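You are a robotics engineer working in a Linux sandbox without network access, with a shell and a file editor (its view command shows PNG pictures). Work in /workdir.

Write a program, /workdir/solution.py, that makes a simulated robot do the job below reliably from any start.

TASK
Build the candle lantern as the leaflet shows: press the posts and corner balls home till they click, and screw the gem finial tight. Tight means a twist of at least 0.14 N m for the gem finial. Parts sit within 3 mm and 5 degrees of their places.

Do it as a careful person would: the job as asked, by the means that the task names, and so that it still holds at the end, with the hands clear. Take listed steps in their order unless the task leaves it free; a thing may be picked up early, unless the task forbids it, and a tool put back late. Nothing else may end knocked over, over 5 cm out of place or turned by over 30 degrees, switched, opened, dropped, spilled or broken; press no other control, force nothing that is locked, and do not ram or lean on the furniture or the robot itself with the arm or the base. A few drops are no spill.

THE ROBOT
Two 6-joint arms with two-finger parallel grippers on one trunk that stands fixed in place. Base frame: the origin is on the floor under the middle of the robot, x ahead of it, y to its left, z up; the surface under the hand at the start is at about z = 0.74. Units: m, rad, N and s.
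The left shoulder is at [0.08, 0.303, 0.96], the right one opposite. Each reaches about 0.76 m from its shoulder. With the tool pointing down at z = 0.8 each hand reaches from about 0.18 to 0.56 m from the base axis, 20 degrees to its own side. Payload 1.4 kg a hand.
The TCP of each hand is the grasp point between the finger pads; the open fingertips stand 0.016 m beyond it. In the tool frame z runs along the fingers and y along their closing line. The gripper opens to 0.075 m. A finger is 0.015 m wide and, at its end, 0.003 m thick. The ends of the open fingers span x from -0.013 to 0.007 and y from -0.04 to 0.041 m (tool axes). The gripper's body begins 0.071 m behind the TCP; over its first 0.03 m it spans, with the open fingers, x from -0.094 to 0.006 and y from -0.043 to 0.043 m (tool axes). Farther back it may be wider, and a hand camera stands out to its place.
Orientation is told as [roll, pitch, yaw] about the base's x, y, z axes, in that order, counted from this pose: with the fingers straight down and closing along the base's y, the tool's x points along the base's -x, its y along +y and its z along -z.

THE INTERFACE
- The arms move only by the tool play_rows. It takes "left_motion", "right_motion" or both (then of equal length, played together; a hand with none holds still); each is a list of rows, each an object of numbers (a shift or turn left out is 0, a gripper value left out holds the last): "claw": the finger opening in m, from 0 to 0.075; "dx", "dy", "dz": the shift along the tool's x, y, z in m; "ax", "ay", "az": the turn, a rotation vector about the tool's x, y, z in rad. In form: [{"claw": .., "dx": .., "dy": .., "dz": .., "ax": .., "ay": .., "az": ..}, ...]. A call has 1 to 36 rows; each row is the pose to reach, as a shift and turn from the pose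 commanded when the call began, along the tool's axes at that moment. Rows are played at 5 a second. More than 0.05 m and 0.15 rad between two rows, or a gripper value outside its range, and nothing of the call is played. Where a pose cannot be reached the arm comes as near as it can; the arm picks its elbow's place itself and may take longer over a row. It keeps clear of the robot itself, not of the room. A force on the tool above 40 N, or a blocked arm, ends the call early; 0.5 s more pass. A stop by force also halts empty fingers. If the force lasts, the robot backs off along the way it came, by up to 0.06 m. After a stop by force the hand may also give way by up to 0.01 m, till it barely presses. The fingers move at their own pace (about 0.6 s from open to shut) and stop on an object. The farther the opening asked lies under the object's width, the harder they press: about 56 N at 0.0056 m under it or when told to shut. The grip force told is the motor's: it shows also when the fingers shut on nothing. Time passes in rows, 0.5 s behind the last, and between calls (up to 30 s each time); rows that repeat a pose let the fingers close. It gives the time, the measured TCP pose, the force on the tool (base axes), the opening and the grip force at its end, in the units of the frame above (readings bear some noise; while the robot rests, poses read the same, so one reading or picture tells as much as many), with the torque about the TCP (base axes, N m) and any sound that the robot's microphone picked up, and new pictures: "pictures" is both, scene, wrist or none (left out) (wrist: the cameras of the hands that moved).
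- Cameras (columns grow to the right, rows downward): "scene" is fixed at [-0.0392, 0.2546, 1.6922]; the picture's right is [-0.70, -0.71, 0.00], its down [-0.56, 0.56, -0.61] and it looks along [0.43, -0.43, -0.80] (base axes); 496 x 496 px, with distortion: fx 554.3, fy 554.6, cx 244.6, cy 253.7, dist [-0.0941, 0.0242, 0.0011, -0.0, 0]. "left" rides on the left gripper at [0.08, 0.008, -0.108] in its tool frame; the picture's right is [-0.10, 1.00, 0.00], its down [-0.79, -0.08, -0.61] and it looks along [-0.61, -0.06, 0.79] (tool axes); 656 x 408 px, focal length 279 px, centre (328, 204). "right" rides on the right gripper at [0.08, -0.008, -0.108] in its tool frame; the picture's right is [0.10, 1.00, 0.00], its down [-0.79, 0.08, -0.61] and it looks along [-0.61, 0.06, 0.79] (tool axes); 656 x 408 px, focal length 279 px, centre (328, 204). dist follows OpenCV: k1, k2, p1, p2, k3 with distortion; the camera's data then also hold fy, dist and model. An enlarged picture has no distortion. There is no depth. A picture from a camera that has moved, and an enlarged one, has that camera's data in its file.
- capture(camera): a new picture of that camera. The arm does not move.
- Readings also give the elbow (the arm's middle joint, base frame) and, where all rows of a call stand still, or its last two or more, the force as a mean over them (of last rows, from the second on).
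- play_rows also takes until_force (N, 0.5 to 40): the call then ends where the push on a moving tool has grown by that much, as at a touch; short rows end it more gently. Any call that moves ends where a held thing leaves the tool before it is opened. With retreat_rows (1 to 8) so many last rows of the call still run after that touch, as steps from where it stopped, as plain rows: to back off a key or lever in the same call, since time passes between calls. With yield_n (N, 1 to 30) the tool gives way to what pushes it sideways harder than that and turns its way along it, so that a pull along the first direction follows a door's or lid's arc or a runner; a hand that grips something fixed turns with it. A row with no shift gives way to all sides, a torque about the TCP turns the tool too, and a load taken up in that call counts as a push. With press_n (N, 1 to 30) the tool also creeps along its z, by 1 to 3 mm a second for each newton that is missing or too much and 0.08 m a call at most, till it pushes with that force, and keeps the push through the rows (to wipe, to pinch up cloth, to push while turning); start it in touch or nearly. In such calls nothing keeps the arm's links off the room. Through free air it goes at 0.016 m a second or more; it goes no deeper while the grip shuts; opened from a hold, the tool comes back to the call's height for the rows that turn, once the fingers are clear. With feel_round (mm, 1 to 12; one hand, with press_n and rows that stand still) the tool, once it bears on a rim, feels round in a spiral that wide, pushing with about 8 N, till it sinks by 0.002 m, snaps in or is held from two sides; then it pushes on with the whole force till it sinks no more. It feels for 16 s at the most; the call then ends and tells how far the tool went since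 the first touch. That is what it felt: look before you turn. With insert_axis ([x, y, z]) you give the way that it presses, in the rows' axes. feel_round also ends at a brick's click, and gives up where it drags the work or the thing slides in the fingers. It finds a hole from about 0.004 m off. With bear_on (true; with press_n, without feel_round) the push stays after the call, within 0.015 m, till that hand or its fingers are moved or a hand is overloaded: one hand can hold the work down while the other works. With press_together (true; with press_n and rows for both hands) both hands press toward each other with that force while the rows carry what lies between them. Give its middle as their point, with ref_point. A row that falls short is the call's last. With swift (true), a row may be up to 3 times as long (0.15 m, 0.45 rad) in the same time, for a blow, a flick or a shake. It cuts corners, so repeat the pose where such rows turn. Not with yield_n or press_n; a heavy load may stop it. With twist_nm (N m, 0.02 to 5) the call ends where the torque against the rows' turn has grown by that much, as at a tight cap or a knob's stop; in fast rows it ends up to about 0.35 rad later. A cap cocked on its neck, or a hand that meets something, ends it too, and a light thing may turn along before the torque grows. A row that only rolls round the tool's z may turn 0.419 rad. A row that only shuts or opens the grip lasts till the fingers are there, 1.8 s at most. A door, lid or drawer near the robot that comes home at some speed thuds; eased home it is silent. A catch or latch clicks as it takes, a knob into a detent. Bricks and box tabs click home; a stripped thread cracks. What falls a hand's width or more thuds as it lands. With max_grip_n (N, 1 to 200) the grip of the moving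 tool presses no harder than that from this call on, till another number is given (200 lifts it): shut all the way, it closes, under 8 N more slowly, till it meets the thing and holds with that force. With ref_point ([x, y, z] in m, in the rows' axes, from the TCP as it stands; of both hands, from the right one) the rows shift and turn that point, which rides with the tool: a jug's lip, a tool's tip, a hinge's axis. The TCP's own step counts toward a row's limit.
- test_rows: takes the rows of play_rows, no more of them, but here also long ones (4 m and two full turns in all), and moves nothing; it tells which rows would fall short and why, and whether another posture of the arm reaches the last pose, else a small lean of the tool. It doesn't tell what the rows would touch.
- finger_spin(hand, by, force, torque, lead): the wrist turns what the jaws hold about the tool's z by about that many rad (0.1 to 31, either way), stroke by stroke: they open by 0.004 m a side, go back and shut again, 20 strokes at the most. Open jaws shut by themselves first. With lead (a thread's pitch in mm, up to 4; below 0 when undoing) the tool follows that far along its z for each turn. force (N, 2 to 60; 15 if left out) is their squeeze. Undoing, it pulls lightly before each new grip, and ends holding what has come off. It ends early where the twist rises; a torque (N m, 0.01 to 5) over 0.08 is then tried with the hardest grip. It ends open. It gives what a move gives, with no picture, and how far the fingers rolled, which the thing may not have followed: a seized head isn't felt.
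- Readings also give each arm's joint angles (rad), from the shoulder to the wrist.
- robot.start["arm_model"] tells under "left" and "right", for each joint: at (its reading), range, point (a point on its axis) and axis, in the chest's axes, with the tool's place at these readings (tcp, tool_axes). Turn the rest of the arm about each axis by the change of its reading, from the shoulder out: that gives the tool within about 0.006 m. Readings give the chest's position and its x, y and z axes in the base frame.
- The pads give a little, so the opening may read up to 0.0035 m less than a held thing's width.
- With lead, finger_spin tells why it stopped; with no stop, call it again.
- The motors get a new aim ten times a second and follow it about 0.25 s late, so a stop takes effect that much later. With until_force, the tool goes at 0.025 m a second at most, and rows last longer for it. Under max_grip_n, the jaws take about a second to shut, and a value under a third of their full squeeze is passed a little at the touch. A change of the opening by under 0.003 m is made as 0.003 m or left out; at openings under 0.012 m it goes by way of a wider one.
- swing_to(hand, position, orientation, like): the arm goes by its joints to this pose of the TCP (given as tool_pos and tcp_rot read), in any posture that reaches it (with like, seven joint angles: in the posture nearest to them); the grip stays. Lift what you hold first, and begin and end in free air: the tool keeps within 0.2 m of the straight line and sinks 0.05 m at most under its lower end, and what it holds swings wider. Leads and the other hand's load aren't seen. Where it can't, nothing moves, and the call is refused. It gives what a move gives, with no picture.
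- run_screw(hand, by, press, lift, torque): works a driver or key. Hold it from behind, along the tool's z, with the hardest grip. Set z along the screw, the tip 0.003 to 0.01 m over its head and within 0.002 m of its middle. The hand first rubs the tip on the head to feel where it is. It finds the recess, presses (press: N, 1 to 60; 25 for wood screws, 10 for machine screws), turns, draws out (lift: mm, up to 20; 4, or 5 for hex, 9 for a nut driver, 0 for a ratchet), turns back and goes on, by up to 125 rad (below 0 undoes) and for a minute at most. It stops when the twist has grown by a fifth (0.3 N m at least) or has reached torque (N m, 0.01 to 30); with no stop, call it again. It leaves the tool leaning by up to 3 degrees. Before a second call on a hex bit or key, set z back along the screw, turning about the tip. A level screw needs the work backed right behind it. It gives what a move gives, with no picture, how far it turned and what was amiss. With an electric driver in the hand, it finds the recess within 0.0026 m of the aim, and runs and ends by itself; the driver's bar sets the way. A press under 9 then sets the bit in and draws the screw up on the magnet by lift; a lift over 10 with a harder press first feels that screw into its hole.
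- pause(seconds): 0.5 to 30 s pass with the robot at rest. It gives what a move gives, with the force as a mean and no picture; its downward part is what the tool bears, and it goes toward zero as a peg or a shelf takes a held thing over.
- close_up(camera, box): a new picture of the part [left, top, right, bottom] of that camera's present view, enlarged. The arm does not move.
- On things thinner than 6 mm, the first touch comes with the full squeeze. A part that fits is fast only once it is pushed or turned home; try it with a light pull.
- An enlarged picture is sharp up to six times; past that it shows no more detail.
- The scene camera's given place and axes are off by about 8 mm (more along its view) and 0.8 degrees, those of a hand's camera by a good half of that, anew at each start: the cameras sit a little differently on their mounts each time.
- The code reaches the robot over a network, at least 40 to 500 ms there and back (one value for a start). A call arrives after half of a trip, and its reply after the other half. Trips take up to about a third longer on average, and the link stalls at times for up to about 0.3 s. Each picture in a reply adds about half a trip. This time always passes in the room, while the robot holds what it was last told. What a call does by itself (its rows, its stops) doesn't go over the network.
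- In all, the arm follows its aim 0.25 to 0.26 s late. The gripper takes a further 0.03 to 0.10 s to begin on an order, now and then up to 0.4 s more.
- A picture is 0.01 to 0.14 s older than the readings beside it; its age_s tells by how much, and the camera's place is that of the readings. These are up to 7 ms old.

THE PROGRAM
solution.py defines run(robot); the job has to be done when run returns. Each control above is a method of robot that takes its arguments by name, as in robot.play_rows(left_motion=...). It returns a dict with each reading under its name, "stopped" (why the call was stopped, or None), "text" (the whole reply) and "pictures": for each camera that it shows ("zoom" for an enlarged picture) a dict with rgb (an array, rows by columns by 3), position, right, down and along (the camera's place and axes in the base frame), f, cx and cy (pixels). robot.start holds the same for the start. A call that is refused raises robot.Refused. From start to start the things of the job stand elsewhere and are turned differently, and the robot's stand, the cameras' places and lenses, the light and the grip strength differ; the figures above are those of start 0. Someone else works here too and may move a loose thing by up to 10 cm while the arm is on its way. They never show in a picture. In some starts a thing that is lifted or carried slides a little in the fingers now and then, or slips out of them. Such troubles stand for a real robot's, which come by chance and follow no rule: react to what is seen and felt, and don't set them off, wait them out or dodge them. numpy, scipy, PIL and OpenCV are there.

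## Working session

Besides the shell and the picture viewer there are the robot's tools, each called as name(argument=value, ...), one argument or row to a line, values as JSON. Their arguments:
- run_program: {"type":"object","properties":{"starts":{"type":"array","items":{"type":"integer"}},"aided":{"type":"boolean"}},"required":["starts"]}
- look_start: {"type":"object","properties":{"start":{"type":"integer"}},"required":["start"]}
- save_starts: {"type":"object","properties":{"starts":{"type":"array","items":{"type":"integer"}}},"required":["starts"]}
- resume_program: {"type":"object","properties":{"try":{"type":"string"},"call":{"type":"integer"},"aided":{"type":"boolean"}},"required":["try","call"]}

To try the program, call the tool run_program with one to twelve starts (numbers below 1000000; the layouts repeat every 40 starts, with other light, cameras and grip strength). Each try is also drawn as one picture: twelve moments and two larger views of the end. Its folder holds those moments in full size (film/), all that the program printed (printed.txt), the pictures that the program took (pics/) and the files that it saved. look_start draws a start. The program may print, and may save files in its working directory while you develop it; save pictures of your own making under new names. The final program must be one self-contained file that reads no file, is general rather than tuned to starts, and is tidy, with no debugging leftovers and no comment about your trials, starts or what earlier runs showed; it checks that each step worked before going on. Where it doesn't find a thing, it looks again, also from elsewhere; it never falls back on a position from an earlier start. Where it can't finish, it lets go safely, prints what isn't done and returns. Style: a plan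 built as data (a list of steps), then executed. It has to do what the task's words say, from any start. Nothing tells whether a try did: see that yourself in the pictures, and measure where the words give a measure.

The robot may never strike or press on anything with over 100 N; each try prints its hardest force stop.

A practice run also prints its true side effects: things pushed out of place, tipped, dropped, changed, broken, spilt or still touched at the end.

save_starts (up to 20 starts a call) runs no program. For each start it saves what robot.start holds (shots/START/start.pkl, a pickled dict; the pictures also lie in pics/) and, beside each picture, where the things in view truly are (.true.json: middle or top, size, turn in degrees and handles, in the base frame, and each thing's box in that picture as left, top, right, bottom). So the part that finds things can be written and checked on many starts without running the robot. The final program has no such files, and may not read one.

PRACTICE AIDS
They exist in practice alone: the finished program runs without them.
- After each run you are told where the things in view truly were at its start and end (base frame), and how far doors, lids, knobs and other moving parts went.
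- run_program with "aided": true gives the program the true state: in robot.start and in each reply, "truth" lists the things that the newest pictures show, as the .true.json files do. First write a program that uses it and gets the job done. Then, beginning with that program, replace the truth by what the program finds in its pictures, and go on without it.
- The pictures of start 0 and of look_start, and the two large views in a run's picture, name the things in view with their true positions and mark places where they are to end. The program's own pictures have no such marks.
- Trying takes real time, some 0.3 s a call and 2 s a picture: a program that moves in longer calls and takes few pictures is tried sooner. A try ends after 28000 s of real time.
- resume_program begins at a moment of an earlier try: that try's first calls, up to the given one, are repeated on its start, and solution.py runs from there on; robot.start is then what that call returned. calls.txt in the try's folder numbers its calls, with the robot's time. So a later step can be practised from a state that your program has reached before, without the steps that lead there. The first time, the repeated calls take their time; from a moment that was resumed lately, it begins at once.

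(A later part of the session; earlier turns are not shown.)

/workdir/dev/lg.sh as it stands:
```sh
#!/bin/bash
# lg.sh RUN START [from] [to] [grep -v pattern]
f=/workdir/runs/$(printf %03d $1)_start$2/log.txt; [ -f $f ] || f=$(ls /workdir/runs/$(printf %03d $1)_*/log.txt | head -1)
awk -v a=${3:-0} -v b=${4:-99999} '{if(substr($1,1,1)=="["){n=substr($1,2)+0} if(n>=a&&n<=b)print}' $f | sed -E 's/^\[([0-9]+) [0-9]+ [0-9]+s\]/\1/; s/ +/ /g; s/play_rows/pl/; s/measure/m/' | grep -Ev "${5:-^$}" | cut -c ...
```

View /workdir/tmp/a.png

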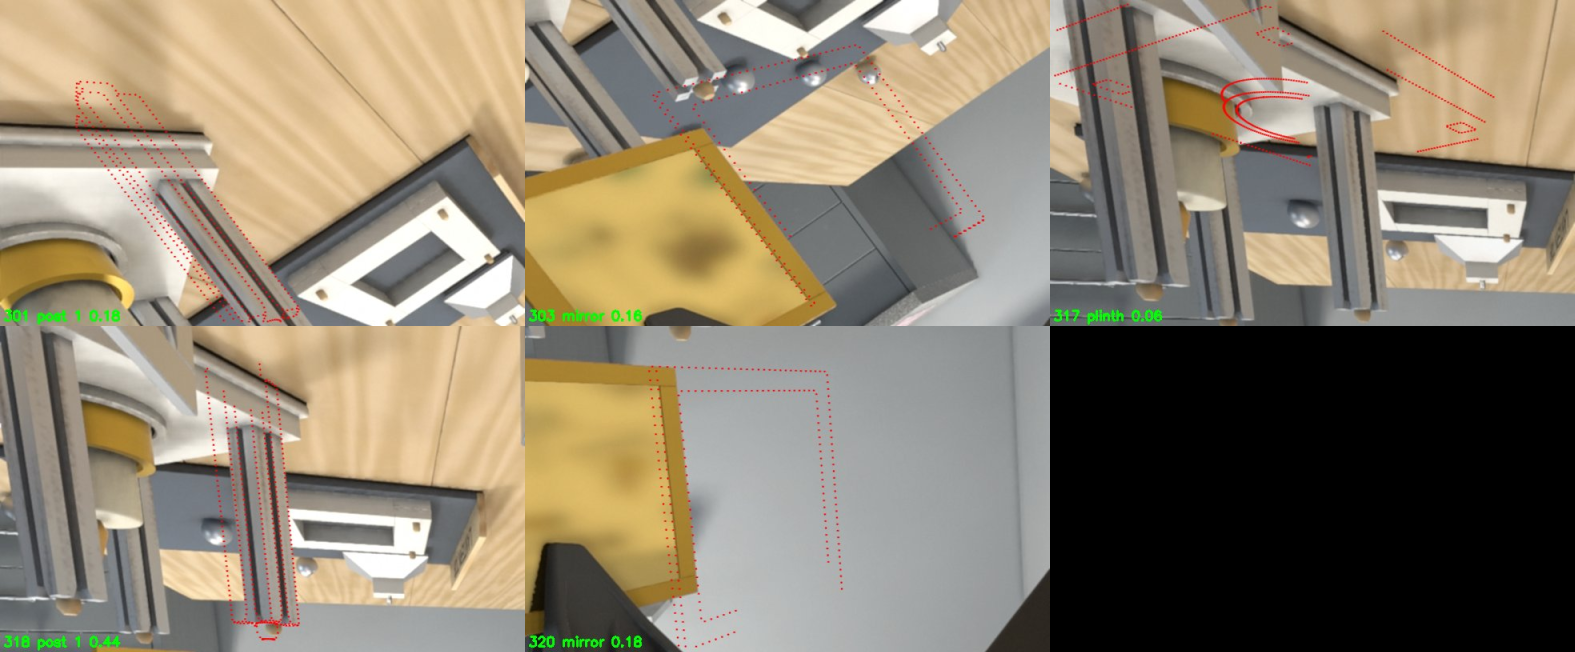

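```bash
cd /workdir && W=170 dev/lg.sh 38 81 0 60 | head -120
```

```text
1 pl r 2 [0. 0. 0. 0. 0. 0.] F[ 1. 0. -1.] T[-0.02 -0.02 -0.03] w13.7 MEM 104
2 m r right True sup 0.81 seen 1.00 surp 2 moved [-0.4 1.8 0.6 0.4 -0.3 -0.2] z2.6 MEM 210
3 pl l 2 [0. 0. 0. 0. 0. 0.] F[-0. -0. -1.] T[0. 0.01 0. ] w14.4 
4 m l left True sup 0.88 seen 0.93 surp 4 moved [-4.1 5.9 -2. 0.4 0.2 0.4] z2.6
4 CHECKPOINT arms calibrated
5 pl l 9 [ 83.15 190.81 -24.52 -1.22 -1.72 -51.58] F[-2. -2. -3.] T[ 0.02 -0.01 -0.03] w14.4 
7 pl r 12 [ 40.12 338.67 -26.53 -0.9 -9.21 11.89] F[-2. -3. -2.] T[0.06 0.02 0.01] w13.7 
9 examine plinth sup 0.73 seen 0.93 col 1.00 [ 0.38 -0.23 0.74] tilt 3/0 MEM 267
9 examine rack sup 0.54 seen 0.57 col 0.83 [0.47 0.02 0.81] tilt 0/0 MEM 292
10 examine frame sup 0.93 seen 0.86 col 0.93 [ 0.5 -0.43 0.76] tilt 0/0
11 examine roof sup 0.80 seen 0.86 col 0.97 [ 0.52 -0.57 0.77] tilt 0/0 MEM 381
12 examine cup sup 0.93 seen 0.91 col 1.00 [ 0.35 -0.4 0.76] tilt 0/0
13 examine candle sup 0.40 seen 0.58 col 1.00 [ 0.37 -0.27 0.76] tilt 98/90
14 examine candle sup 0.44 seen 0.92 col 0.67 [ 0.51 -0.47 0.77] tilt 87/84 MEM 406
15 examine ball 1 sup 0.73 seen 0.86 col 1.00 [ 0.39 -0.48 0.76] tilt 8/0
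15 examine tray sup 0.69 seen 0.66 col 0.61 [ 0.44 -0.47 0.76] tilt 0/0
15 FRONT 267.2796872051968 204.00000000000006
16 pl r 18 [ -42.04 -490.1 -26.92 4.1 8.2 38.66] F[-0. 1. -2.] T[-0.06 0. -0.05] w13.7 
18 pl l 16 [ 289.95 -355.65 10.22 3.5 0.87 20.48] F[ 4. -0. 2.] T[ 0.05 0.08 -0.05] w14.4 
19 m l plinth None sup 0.64 seen 0.14 surp -1 moved [-0. 0. -0. -0. 0. 0.] z1.0
19 m l rack True sup 0.47 seen 0.71 surp 17 moved [48.2 -5.7 0.2 -1.6 1. -1.5] z1.0
19 m l tray None sup 0.00 seen 0.00 surp -1 moved [ 0. 0. 0. -0. -0. 0.] z1.0
20 examine candle sup 0.27 seen 0.51 col 0.70 [ 0.66 -0.15 0.77] tilt 88/90
21 examine candle sup 0.36 seen 0.47 col 0.97 [ 0.67 -0.09 0.77] tilt 14/21
22 examine candle sup 0.11 seen 0.34 col 0.60 [0.63 0.08 0.77] tilt 85/90
23 examine ball 2 sup 0.18 seen 0.92 col 1.00 [ 0.64 -0.23 0.76] tilt 5/0
24 examine ball 2 sup 0.18 seen 0.94 col 1.00 [ 0.36 -0.13 0.74] tilt 2/0
24 FRONT 247.92211776500278 248.0000000000001
25 pl l 17 [-152.48 447.39 -37.03 -2.23 -1.09 -23.39] F[ 2. 1. -0.] T[ 0.08 0. -0.02] w14.4 
27 pl r 14 [253.39 310.12 24.42 0.83 5.47 -30.48] F[-5. -4. -2.] T[ 0.06 -0.02 -0.05] w13.7 
28 m r plinth True sup 0.61 seen 0.72 surp 9 moved [ 6.6 -7.4 0. -0.5 -0.3 -0. ] z1.0
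28 m r rack True sup 0.52 seen 0.88 surp 18 moved [-2.7 1.9 1.6 0.3 0.4 0.4] z1.0
28 m r tray True sup 0.80 seen 0.64 surp 4 moved [-1.7 0.7 1.9 -0.2 0.1 -0.3] z1.0
29 examine candle sup 0.75 seen 0.97 col 0.57 [ 0.34 -0.49 0.78] tilt 1/0
30 examine candle sup 0.76 seen 0.97 col 0.67 [ 0.34 -0.49 0.78] tilt 1/0
31 examine finial sup 0.84 seen 0.94 col 0.87 [ 0.29 -0.55 0.75] tilt 0/0
32 examine ball 2 sup 0.78 seen 0.95 col 1.00 [ 0.25 -0.49 0.74] tilt 139/0
33 CUTS 0.6567511666596564 [np.float64(0.8074354350224011), np.float64(0.689530701133894)]
33 CUTS 0.6603093791701643 [np.float64(0.8046048013757836), np.float64(0.6865243596111218)]
33 examine ball 3 sup 0.81 seen 0.82 col 0.80 [ 0.42 -0.68 0.74] tilt 127/0
34 examine ball 4 sup 0.76 seen 0.89 col 1.00 [ 0.41 -0.58 0.75] tilt 2/0
34 FRONT 243.0604655612395 248.0000000000001
36 pl r 21 [ -26.35 -111.38 12.77 22.1 8.94 -133.3 ] F[ 2. -0. 0.] T[-0.05 0.04 -0.03] w13.7 
37 m r plinth True sup 0.61 seen 0.84 surp 4 moved [ 5.9 -2.3 1.6 -0.3 -0.3 -0.1] z1.0
37 m r rack True sup 0.73 seen 0.44 surp 11 moved [-1.6 0.7 3.7 0.5 -0.1 0.3] z1.0
37 m r tray None sup 0.88 seen 0.11 surp -1 moved [-0. 0. -0. -0. -0. -0.] z1.0
38 m r plinth True sup 0.59 seen 0.84 surp 4 moved [ 0.2 0.4 -1.5 0.2 -0. -0.1] z2.5
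40 pl r 31 [ 36.06 -146.52 -19.33 -38.89 -0.68 200.77] F[-2. -0. -1.] T[-0.07 -0.05 0.05] w13.7 
41 m r plinth True sup 0.65 seen 0.85 surp 1 moved [ 0.4 -0.5 -1.6 -0. 0.1 -0.1] z1.0
41 m r rack None sup 0.00 seen 0.00 surp -1 moved [-0. 0. -0. 0. -0. -0.] z1.0
41 m r tray True sup 0.79 seen 0.45 surp 18 moved [ 0.5 -0.8 4.5 -0.2 -0.4 -0.1] z1.0
42 m r plinth True sup 0.73 seen 0.86 surp 3 moved [ 0. -0.1 -1.1 -0.1 0.1 -0. ] z2.2
44 pl r 11 [ -45.68 -168.27 1.36 -1.99 -14.73 -61.05] F[ 1. -1. 1.] T[ 0.04 0.06 -0.03] w13.7 
45 m r plinth True sup 0.65 seen 0.89 surp 2 moved [ 1.3 -0.9 -0.8 0. 0.1 -0.1] z1.0
45 m r rack None sup 0.68 seen 0.34 surp -1 moved [ 0. 0. 0. -0. -0. -0.] z1.0
45 m r tray True sup 0.83 seen 0.54 surp 4 moved [-1.5 0.1 -0.2 0.1 0. -0.1] z1.0
46 m r plinth True sup 0.72 seen 0.89 surp 1 moved [ 0.1 0. -0.2 0. 0.1 0.1] z2.6
47 pl r 10 [ -99.61 -242.6 -5.68 1.07 8.92 18.78] F[-3. 4. -3.] T[-0.07 -0.01 -0.03] w13.7 
49 pl l 26 [ 474.03 -408.03 2.42 23.87 -3.87 170.14] F[-3. 5. -3.] T[-0.04 0.02 0.05] w14.4 
50 m l plinth False sup 0.24 seen 0.81 surp -1 moved [-0. -0. 0. -0. 0. -0.] z1.0
50 m l rack None sup 0.00 seen 0.00 surp -1 moved [ 0. -0. 0. 0. 0. 0.] z1.0
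50 m l tray True sup 0.65 seen 0.51 surp 4 moved [ 0.8 -0.7 1.8 -0.4 -0.1 -0.7] z1.0
51 m l plinth False sup 0.04 seen 0.85 surp -1 moved [ 0. 0. 0. 0. -0. -0.] z2.6
53 pl l 19 [ 43.58 -45.64 -9.62 -12.89 6.52 -119.78] F[ 0. -2. 1.] T[-0.02 0.04 -0.02] w14.4 
54 m l plinth False sup 0.18 seen 0.93 surp -1 moved [ 0. 0. -0. 0. -0. -0.] z1.0
54 m l rack None sup 0.43 seen 0.27 surp -1 moved [ 0. -0. 0. 0. 0. 0.] z1.0
54 m l tray True sup 0.60 seen 0.47 surp 13 moved [-14.1 -4.3 -5.4 0.1 0.5 -0.9] z1.0
55 m l plinth False sup 0.05 seen 0.93 surp -1 moved [ 0. -0. -0. -0. 0. -0.] z3.3
57 pl l 9 [ 20.08 35.34 -13.84 9.82 24.57 -37.97] F[ 5. -4. 2.] T[-0.04 0.05 -0.03] w14.4 
58 m l plinth False sup 0.18 seen 0.93 surp -1 moved [ 0. -0. 0. -0. -0. -0.] z1.0
58 m l rack None sup 0.34 seen 0.21 surp -1 moved [ 0. 0. 0. -0. -0. -0.] z1.0
58 m l tray None sup 0.60 seen 0.17 surp -1 moved [ 0. 0. 0. -0. -0. 0.] z1.0
59 m l plinth False sup 0.15 seen 0.93 surp -1 moved [ 0. 0. 0. 0. -0. -0.] z3.4
59 CHECKPOINT plinth within reach
59 WORK PLACE [0. 0. 0.] cost 14.6, staying 14.6
59 CHECKPOINT cup in the ring
60 pl l 20 [-289.02 416.13 -188.61 -1.41 -29.67 -10.81] F[ 2. 0. -0.] T[ 0.01 -0.04 0. ] w14.4 
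```

```bash
cd /workdir && cat src/f_belief.py src/g_arm.py src/l_plan.py
```

```text
# ---------------------------------------------------------------------------
# What is known: one Gaussian over the arms' errors and the poses of all bodies
# ---------------------------------------------------------------------------

def carry(A, B):
    """Maps a step of pose A to the step of a pose B that is fixed to it."""
    M = np.eye(6)
    M[:3, 3:] = -cross_matrix(B[:3, 3] - A[:3, 3])
    return M


def both(T):
    """Turns a step from the axes of T into the outer axes."""
    return np.kron(np.eye(2), T[:3, :3])


class Belief:
    """Also serves as the room's frame, the parent of all that stands by itself."""

    def __init__(self):
        self.cov, self.owners = np.zeros((0, 0)), []

    def pose(self):
        return np.eye(4)

    def jacobian(self):
        return np.zeros((6, len(self.cov)))

    def add(self, owner, cov):
        self.owners.append(owner)
        self.cov = block_diag(self.cov, cov)
        return slice(len(self.cov) - len(cov), len(self.cov))

    def restate(self, slot, rows, noise):
        """Makes a slot's errors a linear function of the present ones, plus noise."""
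        mixed = rows @ self.cov
        self.cov[slot], self.cov[:, slot] = mixed, mixed.T
        self.cov[slot, slot] = mixed @ rows.T + noise

    def update(self, H, info, pull):
        shared = self.cov @ H.T
        gain = shared @ np.linalg.inv(np.eye(len(H)) + info @ H @ shared)
        self.cov = self.cov - gain @ info @ shared.T
        self.cov = (self.cov + self.cov.T) / 2
        step = gain @ pull
        for owner in self.owners:
            owner.absorb(step[owner.slot])

    def relation(self, body, frame):
        """The Jacobian and covariance of a body's pose as seen from another frame (room axes)."""
        H = body.jacobian() - carry(frame.pose(), body.pose()) @ frame.jacobian()
        return H, H @ self.cov @ H.T


class Body:
    """A rigid thing at pose T in its parent: the room, a hand or another body."""

    def __init__(self, belief, kind=None, name=""):
        self.belief, self.kind, self.name = belief, kind, name
        self.parent, self.T, self.play = None, np.eye(4), None
        self.slot = belief.add(self, np.zeros((6, 6)))

    @property
    def shape(self):
        return self.kind.shape

    def pose(self):
        return self.parent.pose() @ self.T

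    def line(self):
        """The body and all those that it rests in."""
        return [self] + (self.parent.line() if isinstance(self.parent, Body) else [])

    def root(self):
        return self.line()[-1]

    def jacobian(self):
        outer = self.parent.pose()
        J = carry(outer, outer @ self.T) @ self.parent.jacobian()
        J[:, self.slot] += both(outer)
        return J

    def absorb(self, step):
        self.T = nudged(self.T, step)

    def put(self, parent, T, cov, play=None):
        """Starts afresh at T in the parent; play is how far it may shift there unnoticed."""
        self.parent, self.T, self.play = parent, T, cov if play is None else play
        self.belief.restate(self.slot, self.belief.jacobian(), cov)

    def loosen(self, cov):
        self.belief.cov[self.slot, self.slot] += cov

    def expect(self, frame, T, deviations):
        """Takes it as measured that the body is at T in a frame, within deviations along T's own axes."""
        there = frame.pose() @ T
        info = both(there) @ np.diag(np.asarray(deviations, float) ** -2) @ both(there).T
        self.belief.update(self.belief.relation(self, frame)[0], info, info @ gap(there, self.pose()))


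# ---------------------------------------------------------------------------
# An arm: its readings, its true pose as far as it is known, and its motions
# ---------------------------------------------------------------------------

ROW_KEYS = ("dx", "dy", "dz", "ax", "ay", "az")
WIDEST = 75 * MM
LIGHT_GRIP, FULL_GRIP = 10, 200
LINK_MASSES = (1.2, 0.8, 0.45, 0.4, 0.4)
STIFFNESS = np.array([80, 80, 80, 10, 10, 10])   # of the joints, N m per rad
WOBBLE = 0.0025
# Mean and deviation of the errors between readings and truth.
JOINT_ERRORS = np.vstack([
    [(0, WOBBLE)] * 6,                                                # what the terms below leave over
    [(0, 0.03)] * 6,                                                  # zero offsets
    [(0, 0), (0.004, 0.002), (0.004, 0.002), (0.014, 0.006), (0.014, 0.006), (0, 0)],  # give under weight
    [(0, 0), (0.002, 0.003), (0.002, 0.003), (0.002, 0.003), (0.002, 0.003), (0, 0)],  # play
    [(0, 0.005)] * 12])                                               # eccentricity
FRAME_ERRORS = np.vstack([
    [(0, 0.003)] * 3, [(0, 0.008), (-0.014, 0.008), (0, 0.008)],      # the arm's foot
    [(0, 0.002)] * 3, [(0, 0.001)] * 3])                              # link lengths, hand


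class Trouble(Exception):
    """A step did not go as planned."""


def last_short_row(reply):
    """The number of the last row that the arm fell short of, or would; 0 if there is none."""
    rows = re.search(r"(?:fall short|the arm can): rows? ([\d, ]+)", reply["text"])
    return max(map(int, re.findall(r"\d+", rows[1]))) if rows else 0


class Camera(Body):
    def __init__(self, arm):
        super().__init__(arm.belief, name=arm.name)
        first = arm.robot.start["pictures"][arm.name]
        self.lens, self.level = Lens(first), np.percentile(np.mean(first["rgb"], 2), 75)
        self.mount = inv(arm.read) @ self.lens.read_pose
        self.put(arm, self.mount, spread(4 * MM, 0.45 * DEG))

    def covers(self, tools, points, border=30):
        """Whether each point shows beside the fingers, for each tool pose."""
        views = np.linalg.inv(tools @ self.T)
        spots = points @ views[:, :3, :3].transpose(0, 2, 1) + views[:, None, :3, 3]
        across, down, ahead = np.moveaxis(spots, -1, 0)
        return self.lens.shows(spots, border) & (down < np.maximum(-0.16 * ahead, 1.1 * np.abs(across) - 0.3 * ahead))

    def shoot(self, points=None, most=6.0):
        """A picture, enlarged around points of the room if any are given."""
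        zoom, robot = 1, self.parent.robot
        if points is not None:
            pixels = self.lens.project(moved(inv(self.pose()), points))
            size = np.array([self.lens.width, self.lens.height])
            low, high = np.clip(pixels.min(0), 0, size), np.clip(pixels.max(0), 0, size)
            zoom = min(most, (size / (high - low + 16)).min())
        if zoom > 1.1:
            corner = np.clip((low + high - size / zoom) / 2, 0, size - size / zoom)
            data = robot.close_up(camera=self.name, box=np.r_[corner, corner + size / zoom].tolist())["pictures"]["zoom"]
        else:
            data = robot.capture(camera=self.name)["pictures"][self.name]
        picture = Picture(data, self.level)
        self.parent.sense(picture.read_pose @ inv(self.mount))
        return picture


class Arm:
    kind = None

    def __init__(self, robot, belief, name):
        self.robot, self.belief, self.name = robot, belief, name
        self.chain = Chain(robot.start["arm_model"][name], np.array(robot.start["chest position"]))
        errors = np.vstack([JOINT_ERRORS, FRAME_ERRORS])
        self.errors, self.slot = errors[:, 0], belief.add(self, np.diag(errors[:, 1] ** 2))
        self.read = self.rest = read_pose(robot.start, name)
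        self.q, self.known = self.chain.solve(self.read)[0], None
        self.camera = Camera(self)
        self.held, self.clicked = None, False
        self.hear(robot.start)

    @property
    def shape(self):
        return hand_shape(max(0, round(self.opening / MM * 10)))

    def truly(self, q):
        """The true tool pose at joint readings q, and its Jacobian by the errors."""
        points, axes, T = self.chain.frames(q)
        centres = np.vstack([(points[1:4] + points[2:5]) / 2, points[4] + np.outer([0.03, 0.09], T[:3, 2])])
        moments = np.cross(centres[None] - points[:, None], -9.81 * UP) * np.array(LINK_MASSES)[:, None]
        load = (np.triu(np.einsum("jki,ji->jk", moments, axes), -1)).sum(1)
        terms = np.hstack([np.diag(t) for t in (np.ones(6), np.ones(6), load, np.tanh(load / 0.1), np.sin(q), np.cos(q))])
        points, axes, T = self.chain.frames(q + terms @ self.errors[:len(JOINT_ERRORS)])
        shifts = np.hstack([unit(points[2:5] - points[1:4]).T, T[:3, :3]])
        frame = np.hstack([carry(pose(self.chain.base), T), np.vstack([shifts, 0 * shifts])])
        joints = np.vstack([np.cross(axes, T[:3, 3] - points).T, axes.T])
        return nudged(T, frame @ self.errors[len(JOINT_ERRORS):]), np.hstack([joints @ terms, frame])

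    def pose(self):
        self.known = self.known or self.truly(self.q)
        return self.known[0]

    def jacobian(self):
        self.pose()
        J = self.belief.jacobian()
        J[:, self.slot] = self.known[1]
        return J

    def absorb(self, step):
        self.errors, self.known = self.errors + step, None

    def joints_for(self, T):
        """The joint readings at which the tool truly is at T, and their room to the limits."""
        read = T
        for _ in range(3):
            q = self.chain.solve(read)[0]
            read = nudged(self.chain.tool(q), gap(T, self.truly(q)[0]))
        return self.chain.solve(read)

    def posture(self):
        """The joint angles that a flawless arm would have with its tool where this one's truly is."""
        return self.chain.solve(self.pose())[0]

    def spheres(self, claw=None):
        """Spheres in the tool frame that cover the hand and its load."""
        spheres = hand_spheres(round((self.opening if claw is None else claw) / MM))
        load = moved(self.held.T, skin(self.held.kind)) if self.held else np.zeros((0, 3))
        return np.vstack([spheres, np.c_[load, np.zeros(len(load))]])

    def obstacle(self, T):
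        """For the tool at T: the hand's shape with its load, its pose, and spheres along the arm."""
        joints = self.chain.frames(self.chain.solve(T)[0])[0]
        limbs = np.vstack([np.linspace(a, b, 7) for a, b in zip(joints[1:4], joints[2:5])])
        hull = Shape().add(hand_hull(round(self.opening / MM)), np.eye(4))
        return hull.add(self.held.shape, self.held.T) if self.held else hull, T, limbs

    def sense(self, read):
        q = self.chain.solve(read)[0]
        way = np.linalg.norm(q - self.q)
        keep = math.exp(-way / 0.35 - 0.08 * min(1, way / 0.01))
        wobble = slice(self.slot.start, self.slot.start + 6)
        self.belief.restate(wobble, keep * np.eye(len(self.belief.cov))[wobble], np.eye(6) * (1 - keep ** 2) * WOBBLE ** 2)
        self.errors[:6] *= keep
        self.read, self.q, self.known = read, q, None

    def hear(self, reply):
        self.sense(read_pose(reply, self.name))
        self.opening, self.reply = reply[self.name + "_opening"], reply
        self.force = np.array(reply[self.name + "_force"])
        self.clicked |= bool(re.search("snap|click", str(reply.get("heard"))))
        return reply

    def rows(self, reads, claw=None):
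        rows, vector = [], np.zeros(3)
        for read in reads:
            step = inv(self.rest) @ read
            short = turn_of(step[:3, :3])
            vector = min(short, short - 2 * math.pi * unit(short), key=lambda way: np.linalg.norm(way - vector))
            rows.append(dict(zip(ROW_KEYS, np.r_[step[:3, 3], vector].tolist())))
            if claw is not None:
                rows[-1]["claw"] = float(np.clip(claw, 0, WIDEST))
        return rows

    def play(self, reads, claw=None, touching=False, **options):
        """Plays poses, given as they would be read, until a call is stopped or falls short. Rows count from rest, the pose
        that the arm takes when nothing holds it back; so in free air each call makes up for the error of the one before."""
        reads = [T for start, end in itertools.pairwise([self.rest, *reads]) for T in between(start, end, 0.045, 0.14)]
        for first in range(0, len(reads), 36):
            batch = reads[first:first + 36]
            reply = self.hear(self.robot.play_rows(**{self.name + "_motion": self.rows(batch, claw)}, **options))
            short = last_short_row(reply)
            aimed = [self.rest, *batch][max(short - 2, 0) if short else -1]
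            self.rest = aimed if touching and not reply["stopped"] else self.read
            if short and touching: log("REST", gap(self.rest, self.read) / U)  #dev
            if reply["stopped"] or short:
                return reply["stopped"]

    def reaches(self, poses):
        """Whether the robot agrees to take the tool to these poses, as far as its own body goes."""
        joints = [self.joints_for(T)[0] for T in poses]
        way = np.linspace(self.q, joints[0], 3 + int(np.abs(joints[0] - self.q).max() / 0.35))[1:-1]
        rows = self.rows(self.chain.tool(np.vstack([way, joints])))
        return last_short_row(self.robot.test_rows(**{self.name + "_motion": rows})) <= len(way)

    def swing(self, corners, claw=None, pace=1.0):
        """Goes through joint postures, easing in and out."""
        corners = np.vstack([self.q, corners])
        fine = np.vstack([np.linspace(a, b, 40) for a, b in zip(corners, corners[1:])])
        reads = self.chain.tool(fine)
        shifts = np.linalg.norm(np.diff(reads[:, :3, 3], axis=0), axis=1) / 0.036
        turns = Rotation.from_matrix(reads[1:, :3, :3] @ reads[:-1, :3, :3].transpose(0, 2, 1)).magnitude() / 0.125
        way = np.r_[0, np.cumsum(np.maximum(shifts, turns) / pace)]
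        speeds = np.r_[0.5, np.ones(max(0, math.ceil(way[-1] - 1.25))), 0.5, 0.25]
        marks = np.cumsum(speeds) / speeds.sum() * way[-1]
        return self.play(self.chain.tool(np.array([np.interp(marks, way, joint) for joint in fine.T]).T), claw)

    def glide(self, T, stride=12 * MM, via=(), touching=False):
        """Takes the tool in straight lines to where it truly is at T."""
        way = [on for start, end in itertools.pairwise([self.pose(), *via, T]) for on in between(start, end, stride, 0.1)]
        return self.play(self.chain.tool(np.array([self.joints_for(on)[0] for on in way])), touching=touching)

    def grip(self, claw, force=FULL_GRIP):
        return self.play([self.rest] * 2, claw, touching=True, max_grip_n=force)

    def bearing(self, q, force, point):
        """The pose to command so that the tool, kept at posture q, pushes straight down at one of its own points."""
        tool = self.chain.tool(q)
        lever = carry(tool, tool @ pose(point))[:3] @ self.chain.jacobian(q)
        return self.chain.tool(q - force * lever[2] / STIFFNESS)

    def give(self, point):
        """How far one of the tool's own points yields upwards, in m per N."""
        return moved(self.read, point)[2] - moved(self.bearing(self.q, 1.0, point), point)[2]

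    def press(self, force, point):
        """Pushes straight down and eases off again."""
        shares = np.r_[np.linspace(0.15, 1, 7), 1, 1, 0.7, 0.4, 0.15, 0.05]
        self.play([self.bearing(self.q, force * share, point) for share in shares], touching=True)
        if last_short_row(self.reply):
            self.play([self.read], touching=True)

    def swivel(self, angle, stride, force, point, twist):
        """Turns about the vertical through one of the tool's own points while pushing down on it. Tells whether the
        twist was reached, and how far the tool turned."""
        start, count = self.pose(), math.ceil(abs(angle) / stride)
        tools = [swivelled(angle * (k + 1) / count, moved(start, point)) @ start for k in range(count)]
        stopped = self.play([self.bearing(self.joints_for(T)[0], force, point) for T in tools], touching=True, twist_nm=twist)
        turned = angle / 2 + yaw_of(yawed(-angle / 2) @ self.pose() @ inv(start))
        if not stopped:
            self.play([self.read])
        return "torque" in (stopped or ""), turned


# ---------------------------------------------------------------------------
# The plan
# ---------------------------------------------------------------------------

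Step = collections.namedtuple("Step", "name skill kind mate seat within pushes guide", defaults=(None, None, None, MM, (), None))


def seat_at(x, y, z, quarter=0):
    return pose(np.array([x, y, z]) * MM, QUARTERS[quarter])


FAR_TO_NEAR = {"far left": (1, 1), "far right": (1, -1), "near left": (-1, 1), "near right": (-1, -1)}
PLAN = [
    Step("arms calibrated", Builder.calibrate),
    Step("plinth within reach", Builder.bring_near),
    Step("cup in the ring", Builder.assemble, CUP, "plinth", seat_at(0, 0, 20)),
    Step("candle in the cup", Builder.assemble, CANDLE, "cup", seat_at(0, 0, 4)),
    *(Step(f"{corner} post", Builder.assemble, POST, "plinth", seat_at(50 * x, 50 * y, 20), pushes=(18, 26, 32))
      for corner, (x, y) in FAR_TO_NEAR.items()),
    Step("mirror pane at the back", Builder.assemble, MIRROR, "plinth", seat_at(50, 0, 20, 1), guide=POST),
    Step("left lattice pane", Builder.assemble, PANE, "plinth", seat_at(0, 50, 20), guide=POST),
    Step("right lattice pane", Builder.assemble, PANE, "plinth", seat_at(0, -50, 20), guide=POST),
    Step("front lattice pane", Builder.assemble, PANE, "plinth", seat_at(-50, 0, 20, 1), guide=POST),
    Step("top frame", Builder.assemble, FRAME, "plinth", seat_at(0, 0, 120), guide=POST),
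    *(Step(f"{corner} ball", Builder.assemble, BALL, "frame", seat_at(53 * x, 53 * y, 22.3), pushes=(12, 20, 28))
      for corner, (x, y) in FAR_TO_NEAR.items()),
    Step("roof", Builder.assemble, ROOF, "frame", seat_at(0, 0, 14.3)),
    Step("gem finial on its stud", Builder.assemble, FINIAL, "roof", raised(seat_at(0, 0, 37.5), THREAD), 0.7 * MM),
    Step("gem finial screwed tight", Builder.tighten, FINIAL, "roof", seat_at(0, 0, 37.5), 0.7 * MM),
]
HIGH_SEATS = [(step.kind, step.seat) for step in PLAN if step.kind in (MIRROR, PANE)] + [(FINIAL, seat_at(0, 0, 178))]
MOVES, SETBACKS = 70, 12    # the most that one step may take


def carry_out(builder, step):
    """Works on a step until it reports that it is done; after a setback it looks again and goes on from there."""
    setbacks, builder.shunned = [], []
    for _ in range(MOVES):
        missing = builder.missing()
        try:
            builder.search(missing)
            if step.skill(builder, step):
                return
        except (Trouble, builder.robot.Refused) as trouble:
            log("TROUBLE", step.name, ":", trouble)
            setbacks += [str(trouble)] * (4 if builder.missing() and missing else 1)
            builder.shunned += [builder.aim] if builder.aim else []
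            if len(setbacks) >= SETBACKS:
                break
    raise Trouble(setbacks[-1] if setbacks else "it does not come to an end")


def withdraw(builder):
    """Puts down what the hands hold and takes them away from the work."""
    for arm in builder.arms * 2:
        try:
            if arm.held:
                builder.put_down(arm)
            builder.park(arm)
        except (Trouble, builder.robot.Refused) as trouble:
            print(f"While clearing the {arm.name} hand: {trouble}.")


def run(robot):
    builder = Builder(robot)
    left = list(PLAN)
    try:
        while left:
            carry_out(builder, left[0])
            left.pop(0)
    except Trouble as trouble:
        print(f"Stopped at '{left[0].name}': {trouble}.")
    withdraw(builder)
    print("Not done: " + "; ".join(step.name for step in left) + "." if left else "The lantern is built.")
```

```bash
cd /workdir && cat src/d_vision.py; python dev/ov.py 38:81 2 1 19_plinth 19_rack 50_plinth 54_plinth
```

```text
# ---------------------------------------------------------------------------
# Pictures and the fitting of shapes to them
# ---------------------------------------------------------------------------

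DIRECTIONS = 12
GLARE = 238


class Lens:
    """A camera's pinhole data and its place as the robot reads it."""

    def __init__(self, data):
        self.height, self.width = np.shape(data["rgb"])[:2]
        self.f, self.centre = float(data["f"]), np.float32([data["cx"], data["cy"]]) - 0.5
        axes = np.array([data["right"], data["down"], data["along"]]).T
        self.read_pose = pose(data["position"], Rotation.from_matrix(axes).as_matrix())

    def project(self, points):
        return points[..., :2] / np.maximum(points[..., 2:], 1e-3) * self.f + self.centre

    def rays(self, pixels):
        flat = (np.asarray(pixels, float) - self.centre) / self.f
        return unit(np.concatenate([flat, np.ones(flat.shape[:-1] + (1,))], -1))

    def shows(self, points, border=3):
        u, v = np.moveaxis(self.project(points), -1, 0)
        return ((points[..., 2] > 0.03) & (u > border) & (v > border)
                & (u < self.width - 1 - border) & (v < self.height - 1 - border))


class Picture(Lens):
    """One picture with the edge maps derived from it."""

    def __init__(self, data, level=160.0):
        super().__init__(data)
        self.level = level
        self.rgb = np.asarray(data["rgb"], np.float32)
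        self.soft = cv2.GaussianBlur(self.rgb, (0, 0), 0.8)
        wide = cv2.GaussianBlur(self.rgb, (0, 0), 1.2)
        self.slopes = [cv2.Sobel(wide, cv2.CV_32F, 1 - k, k) / 8 for k in (0, 1)]
        steepness = np.sqrt((self.slopes[0] ** 2 + self.slopes[1] ** 2).mean(2))
        self.floor = float(np.clip(2.2 * np.median(steepness), 1.5, 4.0))
        self.maps = {}

    def sample(self, pixels):
        pixels = np.asarray(pixels, np.float32)
        return cv2.remap(self.soft, pixels.reshape(len(pixels), -1, 2), None, cv2.INTER_LINEAR,
                         borderMode=cv2.BORDER_REPLICATE).reshape(pixels.shape[:-1] + (3,))

    def share(self, tint, pixels):
        """The share of the pixels (last axis but one) that have this tint."""
        if tint not in self.maps:
            red, _, blue = np.moveaxis(self.soft, 2, 0)
            warmth, light = (red - blue) / (red + blue + 10), self.soft.mean(2) / self.level
            self.maps[tint] = (warmth > tint[0]) & (warmth < tint[1]) & (light > tint[2]) & (light < tint[3])
        u, v = np.moveaxis(np.rint(pixels).astype(np.int32), -1, 0)
        inside = (u >= 0) & (v >= 0) & (u < self.width) & (v < self.height)
        return (self.maps[tint].take(v * self.width + u, mode="clip") & inside).sum(-1) / np.maximum(inside.sum(-1), 1)

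    def edge_maps(self, slack):
        """Per direction, how well an edge within about slack pixels stands out from its surroundings."""
        if 0 not in self.maps:
            xx, yy, xy = ((a * b).mean(2) for a, b in ((self.slopes[0],) * 2, (self.slopes[1],) * 2, self.slopes))
            root = np.sqrt((xx - yy) ** 2 + 4 * xy ** 2)
            strength = root / (root + self.floor ** 2)
            angle = np.arctan2(2 * xy, xx - yy)
            self.maps[0] = np.array([strength * np.maximum(np.cos(angle - 2 * math.pi * k / DIRECTIONS), 0) ** 4
                                     for k in range(DIRECTIONS)], np.float32)
        if slack not in self.maps:
            disc = cv2.getStructuringElement(cv2.MORPH_ELLIPSE, (2 * (slack // 2) + 1,) * 2)
            near = [cv2.GaussianBlur(cv2.dilate(m, disc), (0, 0), 0.5 * slack) for m in self.maps[0]]
            self.maps[slack] = np.array([m - 0.5 * cv2.blur(m, (8 * slack + 15,) * 2) for m in near])
        return self.maps[slack]

    def edge_score(self, slack, pixels, directions):
        u, v = np.rint(pixels[..., 0]).astype(np.int32), np.rint(pixels[..., 1]).astype(np.int32)
        inside = (u >= 0) & (v >= 0) & (u < self.width) & (v < self.height)
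        index = (directions * self.height + v) * self.width + u
        return self.edge_maps(slack).take(index, mode="clip") * inside


def direction_bins(normals):
    return np.rint(np.arctan2(normals[..., 1], normals[..., 0]) * DIRECTIONS / math.pi).astype(np.int32) % DIRECTIONS


class Outline:
    """The edges of a shape at pose T that a camera can see, as they would lie in a picture."""

    def __init__(self, picture, camera, shape, T, screens=(), limit=500):
        self.picture = picture
        eye, to_camera = camera[:3, 3], inv(camera)
        own_eye = moved(inv(T), eye)
        points, tangents, weights, dark = shape.edges(own_eye)
        self.whole = weights.sum()
        keep = np.flatnonzero(picture.shows(moved(to_camera @ T, points), 5))
        keep = keep[~shape.hides(own_eye, points[keep])]
        for screen, place, margin in screens:
            keep = keep[~screen.hides(moved(inv(place), eye), moved(inv(place) @ T, points[keep]), margin)]
        self.seen = weights[keep].sum()
        everywhere = picture.project(moved(to_camera @ T, points[keep])).astype(np.float32)
        if len(keep) > limit:
            keep = keep[np.linspace(0, len(keep) - 1, limit).astype(int)]
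        self.points, self.weights, self.dark = points[keep], weights[keep], dark[keep]
        world = moved(T, self.points)
        c = moved(to_camera, world)
        self.pixels = picture.project(c)
        lens = np.zeros((len(c), 2, 3))
        lens[:, 0, 0] = lens[:, 1, 1] = 1
        lens[:, :, 2] = -c[:, :2] / c[:, 2:]
        self.scale = picture.f / c[:, 2]
        lens = lens * self.scale[:, None, None] @ to_camera[:3, :3]
        self.flow = np.concatenate([lens, np.cross((world - T[:3, 3])[:, None], lens)], 2)
        along = np.einsum("nij,nj->ni", lens, tangents[keep] @ T[:3, :3].T)
        self.weights = self.weights * np.clip(1.5 * np.linalg.norm(along, axis=1) / self.scale, 0, 1)
        self.along = unit(along)
        self.normals = self.along[:, ::-1] * [1, -1]
        self.jacobian = np.einsum("ni,nij->nj", self.normals, self.flow)
        aside, ahead = (np.abs(np.float32(way) @ everywhere.T - np.float32((way * self.pixels).sum(1))[:, None])
                        for way in (self.normals, self.along))
        crowded = ((aside > 0.6) & (aside < 3) & (ahead < 0.5 * shape.spacing * MM * self.scale[:, None])).any(1)
        self.weights = self.weights * np.where(crowded, 0.25, 1)

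    def candidates(self, reach):
        """Offsets and strengths of the picture's edges on a line across each point, and whether glare hides them."""
        steps = np.arange(-reach - 2, reach + 3.0)
        pixels = (self.pixels[:, None, None] + steps[:, None, None] * self.normals[:, None, None]
                  + np.array([-2.0, 0, 2])[:, None] * self.along[:, None, None])
        colours = self.picture.sample(pixels)
        across = (colours[:, 2:] - colours[:, :-2]).mean(2) / 2
        lengthwise = (colours[:, 1:-1, 2] - colours[:, 1:-1, 0]) / 4
        steep = np.sqrt((across ** 2).mean(2))
        left, mid, right = steep[:, :-2], steep[:, 1:-1], steep[:, 2:]
        offsets = steps[2:-2] + np.clip(0.5 * (left - right) / np.minimum(left - 2 * mid + right, -1e-6), -0.5, 0.5)
        strength = mid ** 2 / (mid ** 2 + self.picture.floor ** 2 + 6 * (lengthwise[:, 1:-1] ** 2).mean(2))
        wrong_side = self.dark[:, None] * across[:, 1:-1].sum(2) > 0
        strength = strength * ((mid > left) & (mid >= right)) * np.where(wrong_side, 0.15, 1)
        glare = colours[:, np.abs(steps) < 4].min((1, 2, 3)) > GLARE
        return offsets, strength * (0.6 + 0.4 * mid / (mid.max(1, keepdims=True) + 1e-6)), glare


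class Fit:
    """A fitted pose; info is what the pictures alone tell about it, around the point T nudged by pull."""

    def __init__(self, T, info=None, pull=None, support=0.0, seen=0.0, length=0.0, surprise=0.0):
        self.T, self.info, self.pull, self.support, self.seen, self.length = T, info, pull, support, seen, length
        self.score = support - 0.004 * surprise
        self.evidence = length * (self.score - 0.4)


def rough_steps(outlines, cov, wanted):
    """The few most promising steps from the outlines' pose, by a coarse-to-fine random search."""
    flow = np.concatenate([o.flow for o in outlines])
    values, vectors = np.linalg.eigh(cov)
    root = vectors * np.sqrt(np.maximum(values, 0))
    _, travel, axes = np.linalg.svd((flow @ root).reshape(-1, 6) / math.sqrt(len(flow)), full_matrices=False)
    root = root @ axes.T
    slack = 2
    while np.prod(np.maximum(2.2 * travel / slack, 1)) > 3000:
        slack *= 2
    rng = np.random.default_rng(0)
    cells = np.prod(np.maximum(2.2 * travel / slack, 1))
    draws = rng.normal(size=(int(200 + 3 * cells), 6)) * np.where(travel > slack / 3, 1.25, 0)
    draws[0] = 0
    while True:
        score = 0
        for o in outlines:
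            shifts = (draws @ (o.flow @ root).reshape(-1, 6).T).astype(np.float32).reshape(len(draws), -1, 2)
            score = score + o.picture.edge_score(slack, o.pixels + shifts, direction_bins(o.normals)) @ o.weights
        score = score / sum(o.weights.sum() for o in outlines) - 0.004 * (draws ** 2).sum(1)
        draws, best = draws[np.argsort(-score)], []
        while len(draws) and len(best) < (wanted if slack == 1 else 12):
            best.append(draws[0])
            draws = draws[np.linalg.norm((draws - draws[0]) * travel, axis=1) > max(2.5, slack)]
        if slack == 1:
            return [root @ z for z in best]
        jitter = rng.normal(size=(150, 1, 6)) * np.minimum(0.45 * slack / np.maximum(travel, 1e-9), 0.8)
        jitter[0] = 0
        draws, slack = (np.array(best) + jitter).reshape(-1, 6), slack // 2


def refine(pictures, camera, shape, start, prior, cov, screens):
    """Pulls the shape's edges onto the pictures' edges, from a start within a few pixels."""
    T, stiffness = start, np.linalg.inv(cov)
    for widths in ((2.0, 1.6, 1.3, 1.0), (1.0, 0.8, 0.8, 0.8)):
        outlines = [o for o in (Outline(p, camera, shape, T, screens) for p in pictures) if len(o.points) > 3]
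        if not outlines:
            return Fit(T)
        offsets, strength, glare = (np.concatenate(part) for part in zip(*(o.candidates(6) for o in outlines)))
        jacobian, weights, scale = (np.concatenate([getattr(o, name) for o in outlines])
                                    for name in ("jacobian", "weights", "scale"))
        variance = (0.4 ** 2 + (0.08 * MM * scale) ** 2) * max(4, weights.sum() / 30)
        step, away = np.zeros(6), gap(T, prior)
        for width in widths:
            misfit = offsets - (jacobian @ step)[:, None]
            match = strength * np.exp(-0.5 * misfit ** 2 / (width ** 2 + (0.1 * MM * scale[:, None]) ** 2))
            share = match / (match.sum(1, keepdims=True) + 0.15)
            trust = weights * share.sum(1) / variance
            target = (share * offsets).sum(1) / np.maximum(share.sum(1), 1e-9)
            info, pull = jacobian.T * trust @ jacobian, jacobian.T @ (trust * target)
            step = np.linalg.solve(info + stiffness, pull - stiffness @ away)
        T = nudged(T, step)
    telling = weights * np.where(glare, 0.2, 1)
    length, away = sum(o.seen for o in outlines), gap(T, prior)
    return Fit(T, info, pull - info @ step, telling @ match.max(1) / telling.sum(), min(1.0, length / outlines[0].whole),
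               length * telling.sum() / weights.sum(), away @ stiffness @ away)


def fit_shape(pictures, camera, shape, T, cov, screens=(), tries=3):
    """The pose near T (covariance cov) at which the shape explains the pictures best."""
    outlines = [o for o in (Outline(p, camera, shape, T, screens, 200) for p in pictures) if len(o.points) > 3]
    if not outlines:
        return Fit(T)
    fits = [refine(pictures, camera, shape, nudged(T, step), T, cov, screens)
            for step in rough_steps(outlines, cov, tries)]
    return max(fits, key=lambda fit: fit.score)


def sightings(picture, camera, kind, rests, allowed):
    """(score, pose) of the best places on the table at which the picture shows such a thing, for each way to lie."""
    eye, axes = camera[:3, 3], camera[:3, :3]
    size = kind.radius * picture.f / (1.15 * (eye[2] - TABLE))
    slack = int(np.clip(2 ** round(math.log2(size / 9)), 1, 8))
    floor = TABLE + (0 if kind in FLAT else MAT / 2)
    pixels = np.mgrid[0:picture.width:slack, 0:picture.height:slack].reshape(2, -1).T
    rays, tiles = picture.rays(pixels) @ axes.T, np.floor(pixels / (0.4 * picture.f)) @ [1, 100]
    found = []
    for number, rest in enumerate(rests):
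        spots = eye + rays * (floor + moved(rest, kind.middle)[2] - eye[2]) / np.minimum(rays[:, 2:], -0.05)
        usable = allowed(spots)
        for tile in np.unique(tiles[usable]):
            here = spots[usable & (tiles == tile)]
            shifts = np.float32((here - here.mean(0)) @ axes)[:, None]
            for yaw in kind.yaws(rest, 1.3 * slack / min(size, 90)):
                T = pose(here.mean(0), (yawed(yaw) @ rest)[:3, :3]) @ pose(-kind.middle)
                score = placings(picture, inv(camera) @ T, kind, shifts, slack)
                for _ in range(3):
                    best = score.argmax()
                    found.append((score[best], number, pose(here[best] - here.mean(0)) @ T))
                    score[np.linalg.norm(here - here[best], axis=1) < 0.7 * kind.radius] = 0
    kept = []
    for score, number, T in sorted(found, key=lambda entry: -entry[0])[:300]:
        middle = moved(T, kind.middle)
        if score > 0 and all(number != n or np.linalg.norm(middle - m) > 0.7 * kind.radius for _, _, n, m in kept):
            kept.append((score, T, number, middle))
    return [entry[:2] for entry in kept]


def placings(picture, view, kind, shifts, slack):
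    """How well edges and colour match a thing at this pose in the camera's frame, for each of the shifts."""
    core, score = np.float32(moved(view, kind.core)), np.zeros(len(shifts))
    likely = picture.share(kind.tint, picture.project(core[::4] + shifts)) > 0.3
    if likely.any():
        eye = inv(view)[:3, 3]
        points, tangents, weights, _ = kind.shape.edges(eye)
        marks = np.searchsorted(np.cumsum(weights), (np.arange(60) + 0.5) / 60 * weights.sum())
        marks = marks[~kind.shape.hides(eye, points[marks])]
        seen = np.float32(moved(view, points[marks]))
        along = picture.project(seen + MM * tangents[marks] @ view[:3, :3].T) - picture.project(seen)
        edges = picture.edge_score(slack, picture.project(seen + shifts[likely]), direction_bins(along[:, ::-1] * [1, -1]))
        colour = picture.share(kind.tint, picture.project(core + shifts[likely]))
        score[likely] = (edges.mean(1) + 0.1) * np.minimum(1.25 * colour, 1)
    return score


def aimed(T, way):
    """T, swung the shortest way till its z lies along way."""
    return pose(T[:3, 3], Rotation.align_vectors([way], [T[:3, 2]])[0].as_matrix() @ T[:3, :3])


def ball_attitudes(picture, camera, T):
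    """The two likeliest poses of a ball at T that turn its hole towards the camera, if any do."""
    view = inv(camera) @ T
    steps = np.arange(3000) + 0.5
    ways = np.c_[np.cos(2.4 * steps), np.sin(2.4 * steps), 1 - steps / 1500]
    ways[:, :2] *= np.sqrt(1 - ways[:, 2:] ** 2)
    ways = ways[ways @ unit(view[:3, 3]) < -0.25]
    first = unit(np.cross(ways, (0.6, 0.8, 0)))
    angles = np.linspace(0, 2 * math.pi, 20, endpoint=False)[:, None, None]
    ring = (np.cos(angles) * first + np.sin(angles) * np.cross(ways, first)).transpose(1, 0, 2)
    hole, lip, flat, rim = (picture.project(view[:3, 3] + (8 * ways[:, None] + radius * ring) * MM)
                            for radius in (2, 3.7, 6.2, 8.26))
    slack = 4 if picture.f / view[2, 3] > 3 / MM else 2
    edges = sum(picture.edge_score(slack, circle, direction_bins(
        (np.roll(circle, 1, 1) - np.roll(circle, -1, 1))[..., ::-1] * [1, -1])).mean(1) for circle in (lip, rim)) / 2
    inside, around = (picture.sample(circle).mean(2) for circle in (hole, flat))
    contrast = np.abs(around.mean(1) - inside.mean(1)) / (around.mean(1) + inside.mean(1) + 10)
    score, found = edges + np.minimum(contrast, 0.25) - around.std(1) / around.mean(1), []
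    while len(found) < 2 and score.max() > 0.35:
        way = ways[score.argmax()]
        found.append(aimed(T, -camera[:3, :3] @ way))
        score[ways @ way > 0.97] = 0
    return found


def ball_profiles(picture, camera, T):
    """Poses of a ball at T whose flat, seen edge-on, would explain a straight stretch in its outline."""
    centre = moved(inv(camera), T[:3, 3])
    ways = np.array([turn(unit(centre) * k * 5 * DEG) @ unit(np.cross(centre, Y)) for k in range(72)])[:, None]
    offsets = np.linspace(-5, 5, 7)[:, None]
    line = centre + offsets * np.cross(unit(centre), ways) * MM
    arc = picture.project(line + np.sqrt(11.5 ** 2 - offsets ** 2) * ways * MM)
    rounded = picture.edge_score(2, arc, direction_bins(arc - picture.project(centre))).mean(1)
    depths = np.arange(8, 10.1, 0.25)[:, None, None, None]
    straight = picture.edge_score(2, picture.project(line + depths * ways * MM), direction_bins(ways)).mean(2)
    depth, way = np.unravel_index((straight - rounded).argmax(), straight.shape)
    lean = math.asin(depths[depth].item() / 11.5) - math.asin(8 / 11.5)
    holes = [math.cos(lean) * ways[way, 0] + side * math.sin(lean) * unit(centre) for side in (1, -1)]
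    return [aimed(T, -camera[:3, :3] @ hole) for hole in holes if straight[depth, way] > rounded[way] + 0.42]


def unsure(ball):
    """Whether it is still open which way the hole of a ball points."""
    if not ball.parent:
        return True
    across = ball.pose()[:3, :2]
    return np.trace(across.T @ ball.belief.relation(ball, ball.parent)[1][3:, 3:] @ across) > (4 * DEG) ** 2


def hole_score(picture, camera, holed, blank):
    """How well the edges of a ball's hole show, less the unevenness of the flat around it."""
    ring = np.array([(r * math.cos(a), r * math.sin(a), -8) for r in (5.2, 6.2, 7.2) for a in np.arange(24) * 15 * DEG])
    flat = picture.sample(picture.project(moved(inv(camera) @ holed.T, ring * MM))).mean(1)
    gain = (holed.support * holed.length - blank.support * blank.length) / max(holed.length - blank.length, 20)
    return gain - 1.5 * min(flat.std() / flat.mean(), 0.15)


def fit_part(picture, camera, body, T, cov, screens, tries=3):
    """As fit_shape; but the thing may also lie at an echo of that pose, and a ball may have its hole anywhere else."""
    fit = blank = fit_shape([picture], camera, body.shape, T, cov, screens, tries)
    if body.kind and fit.support < 0.8:
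        echoes = [fit_shape([picture], camera, body.shape, fit.T @ echo, spread(3 * MM, 0.7 * DEG), screens, 2)
                  for echo in body.kind.echoes]
        fit = max([fit] + [echo for echo in echoes if echo.support > fit.support + 0.1], key=lambda entry: entry.evidence)
    if body.kind is not BALL or fit.seen < 0.3:
        return fit
    sight, options = unit(camera[:3, 3] - T[:3, 3]), []
    if sight @ T[:3, 2] < -0.2:
        blank = fit_shape([picture], camera, body.shape, aimed(T, UP if sight[2] > 0.4 else sight), cov, screens, tries)
        hidden = fit.length < blank.length + 20
        options.append((0.25 if hidden else hole_score(picture, camera, fit, blank) + 0.12, fit))
    for there in ball_attitudes(picture, camera, max(fit, blank, key=lambda entry: entry.evidence).T):
        holed = fit_shape([picture], camera, body.shape, there, spread(0.5 * MM, 4 * DEG), screens, 1)
        options.append((hole_score(picture, camera, holed, blank), holed))
    fit = max(options + [(0.24, blank)], key=lambda option: option[0])[1]
    if fit is not blank or blank.support < 0.5 or not unsure(body):
        return fit
    cuts = [fit_shape([picture], camera, body.shape, there, spread(0.4 * MM, 4 * DEG), screens, 1)
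            for there in ball_profiles(picture, camera, blank.T)]
    if cuts: log("CUTS", blank.support, [cut.support for cut in cuts])  #dev
    return max([cut for cut in cuts if cut.support > blank.support + 0.11] or [blank], key=lambda entry: entry.evidence)
```

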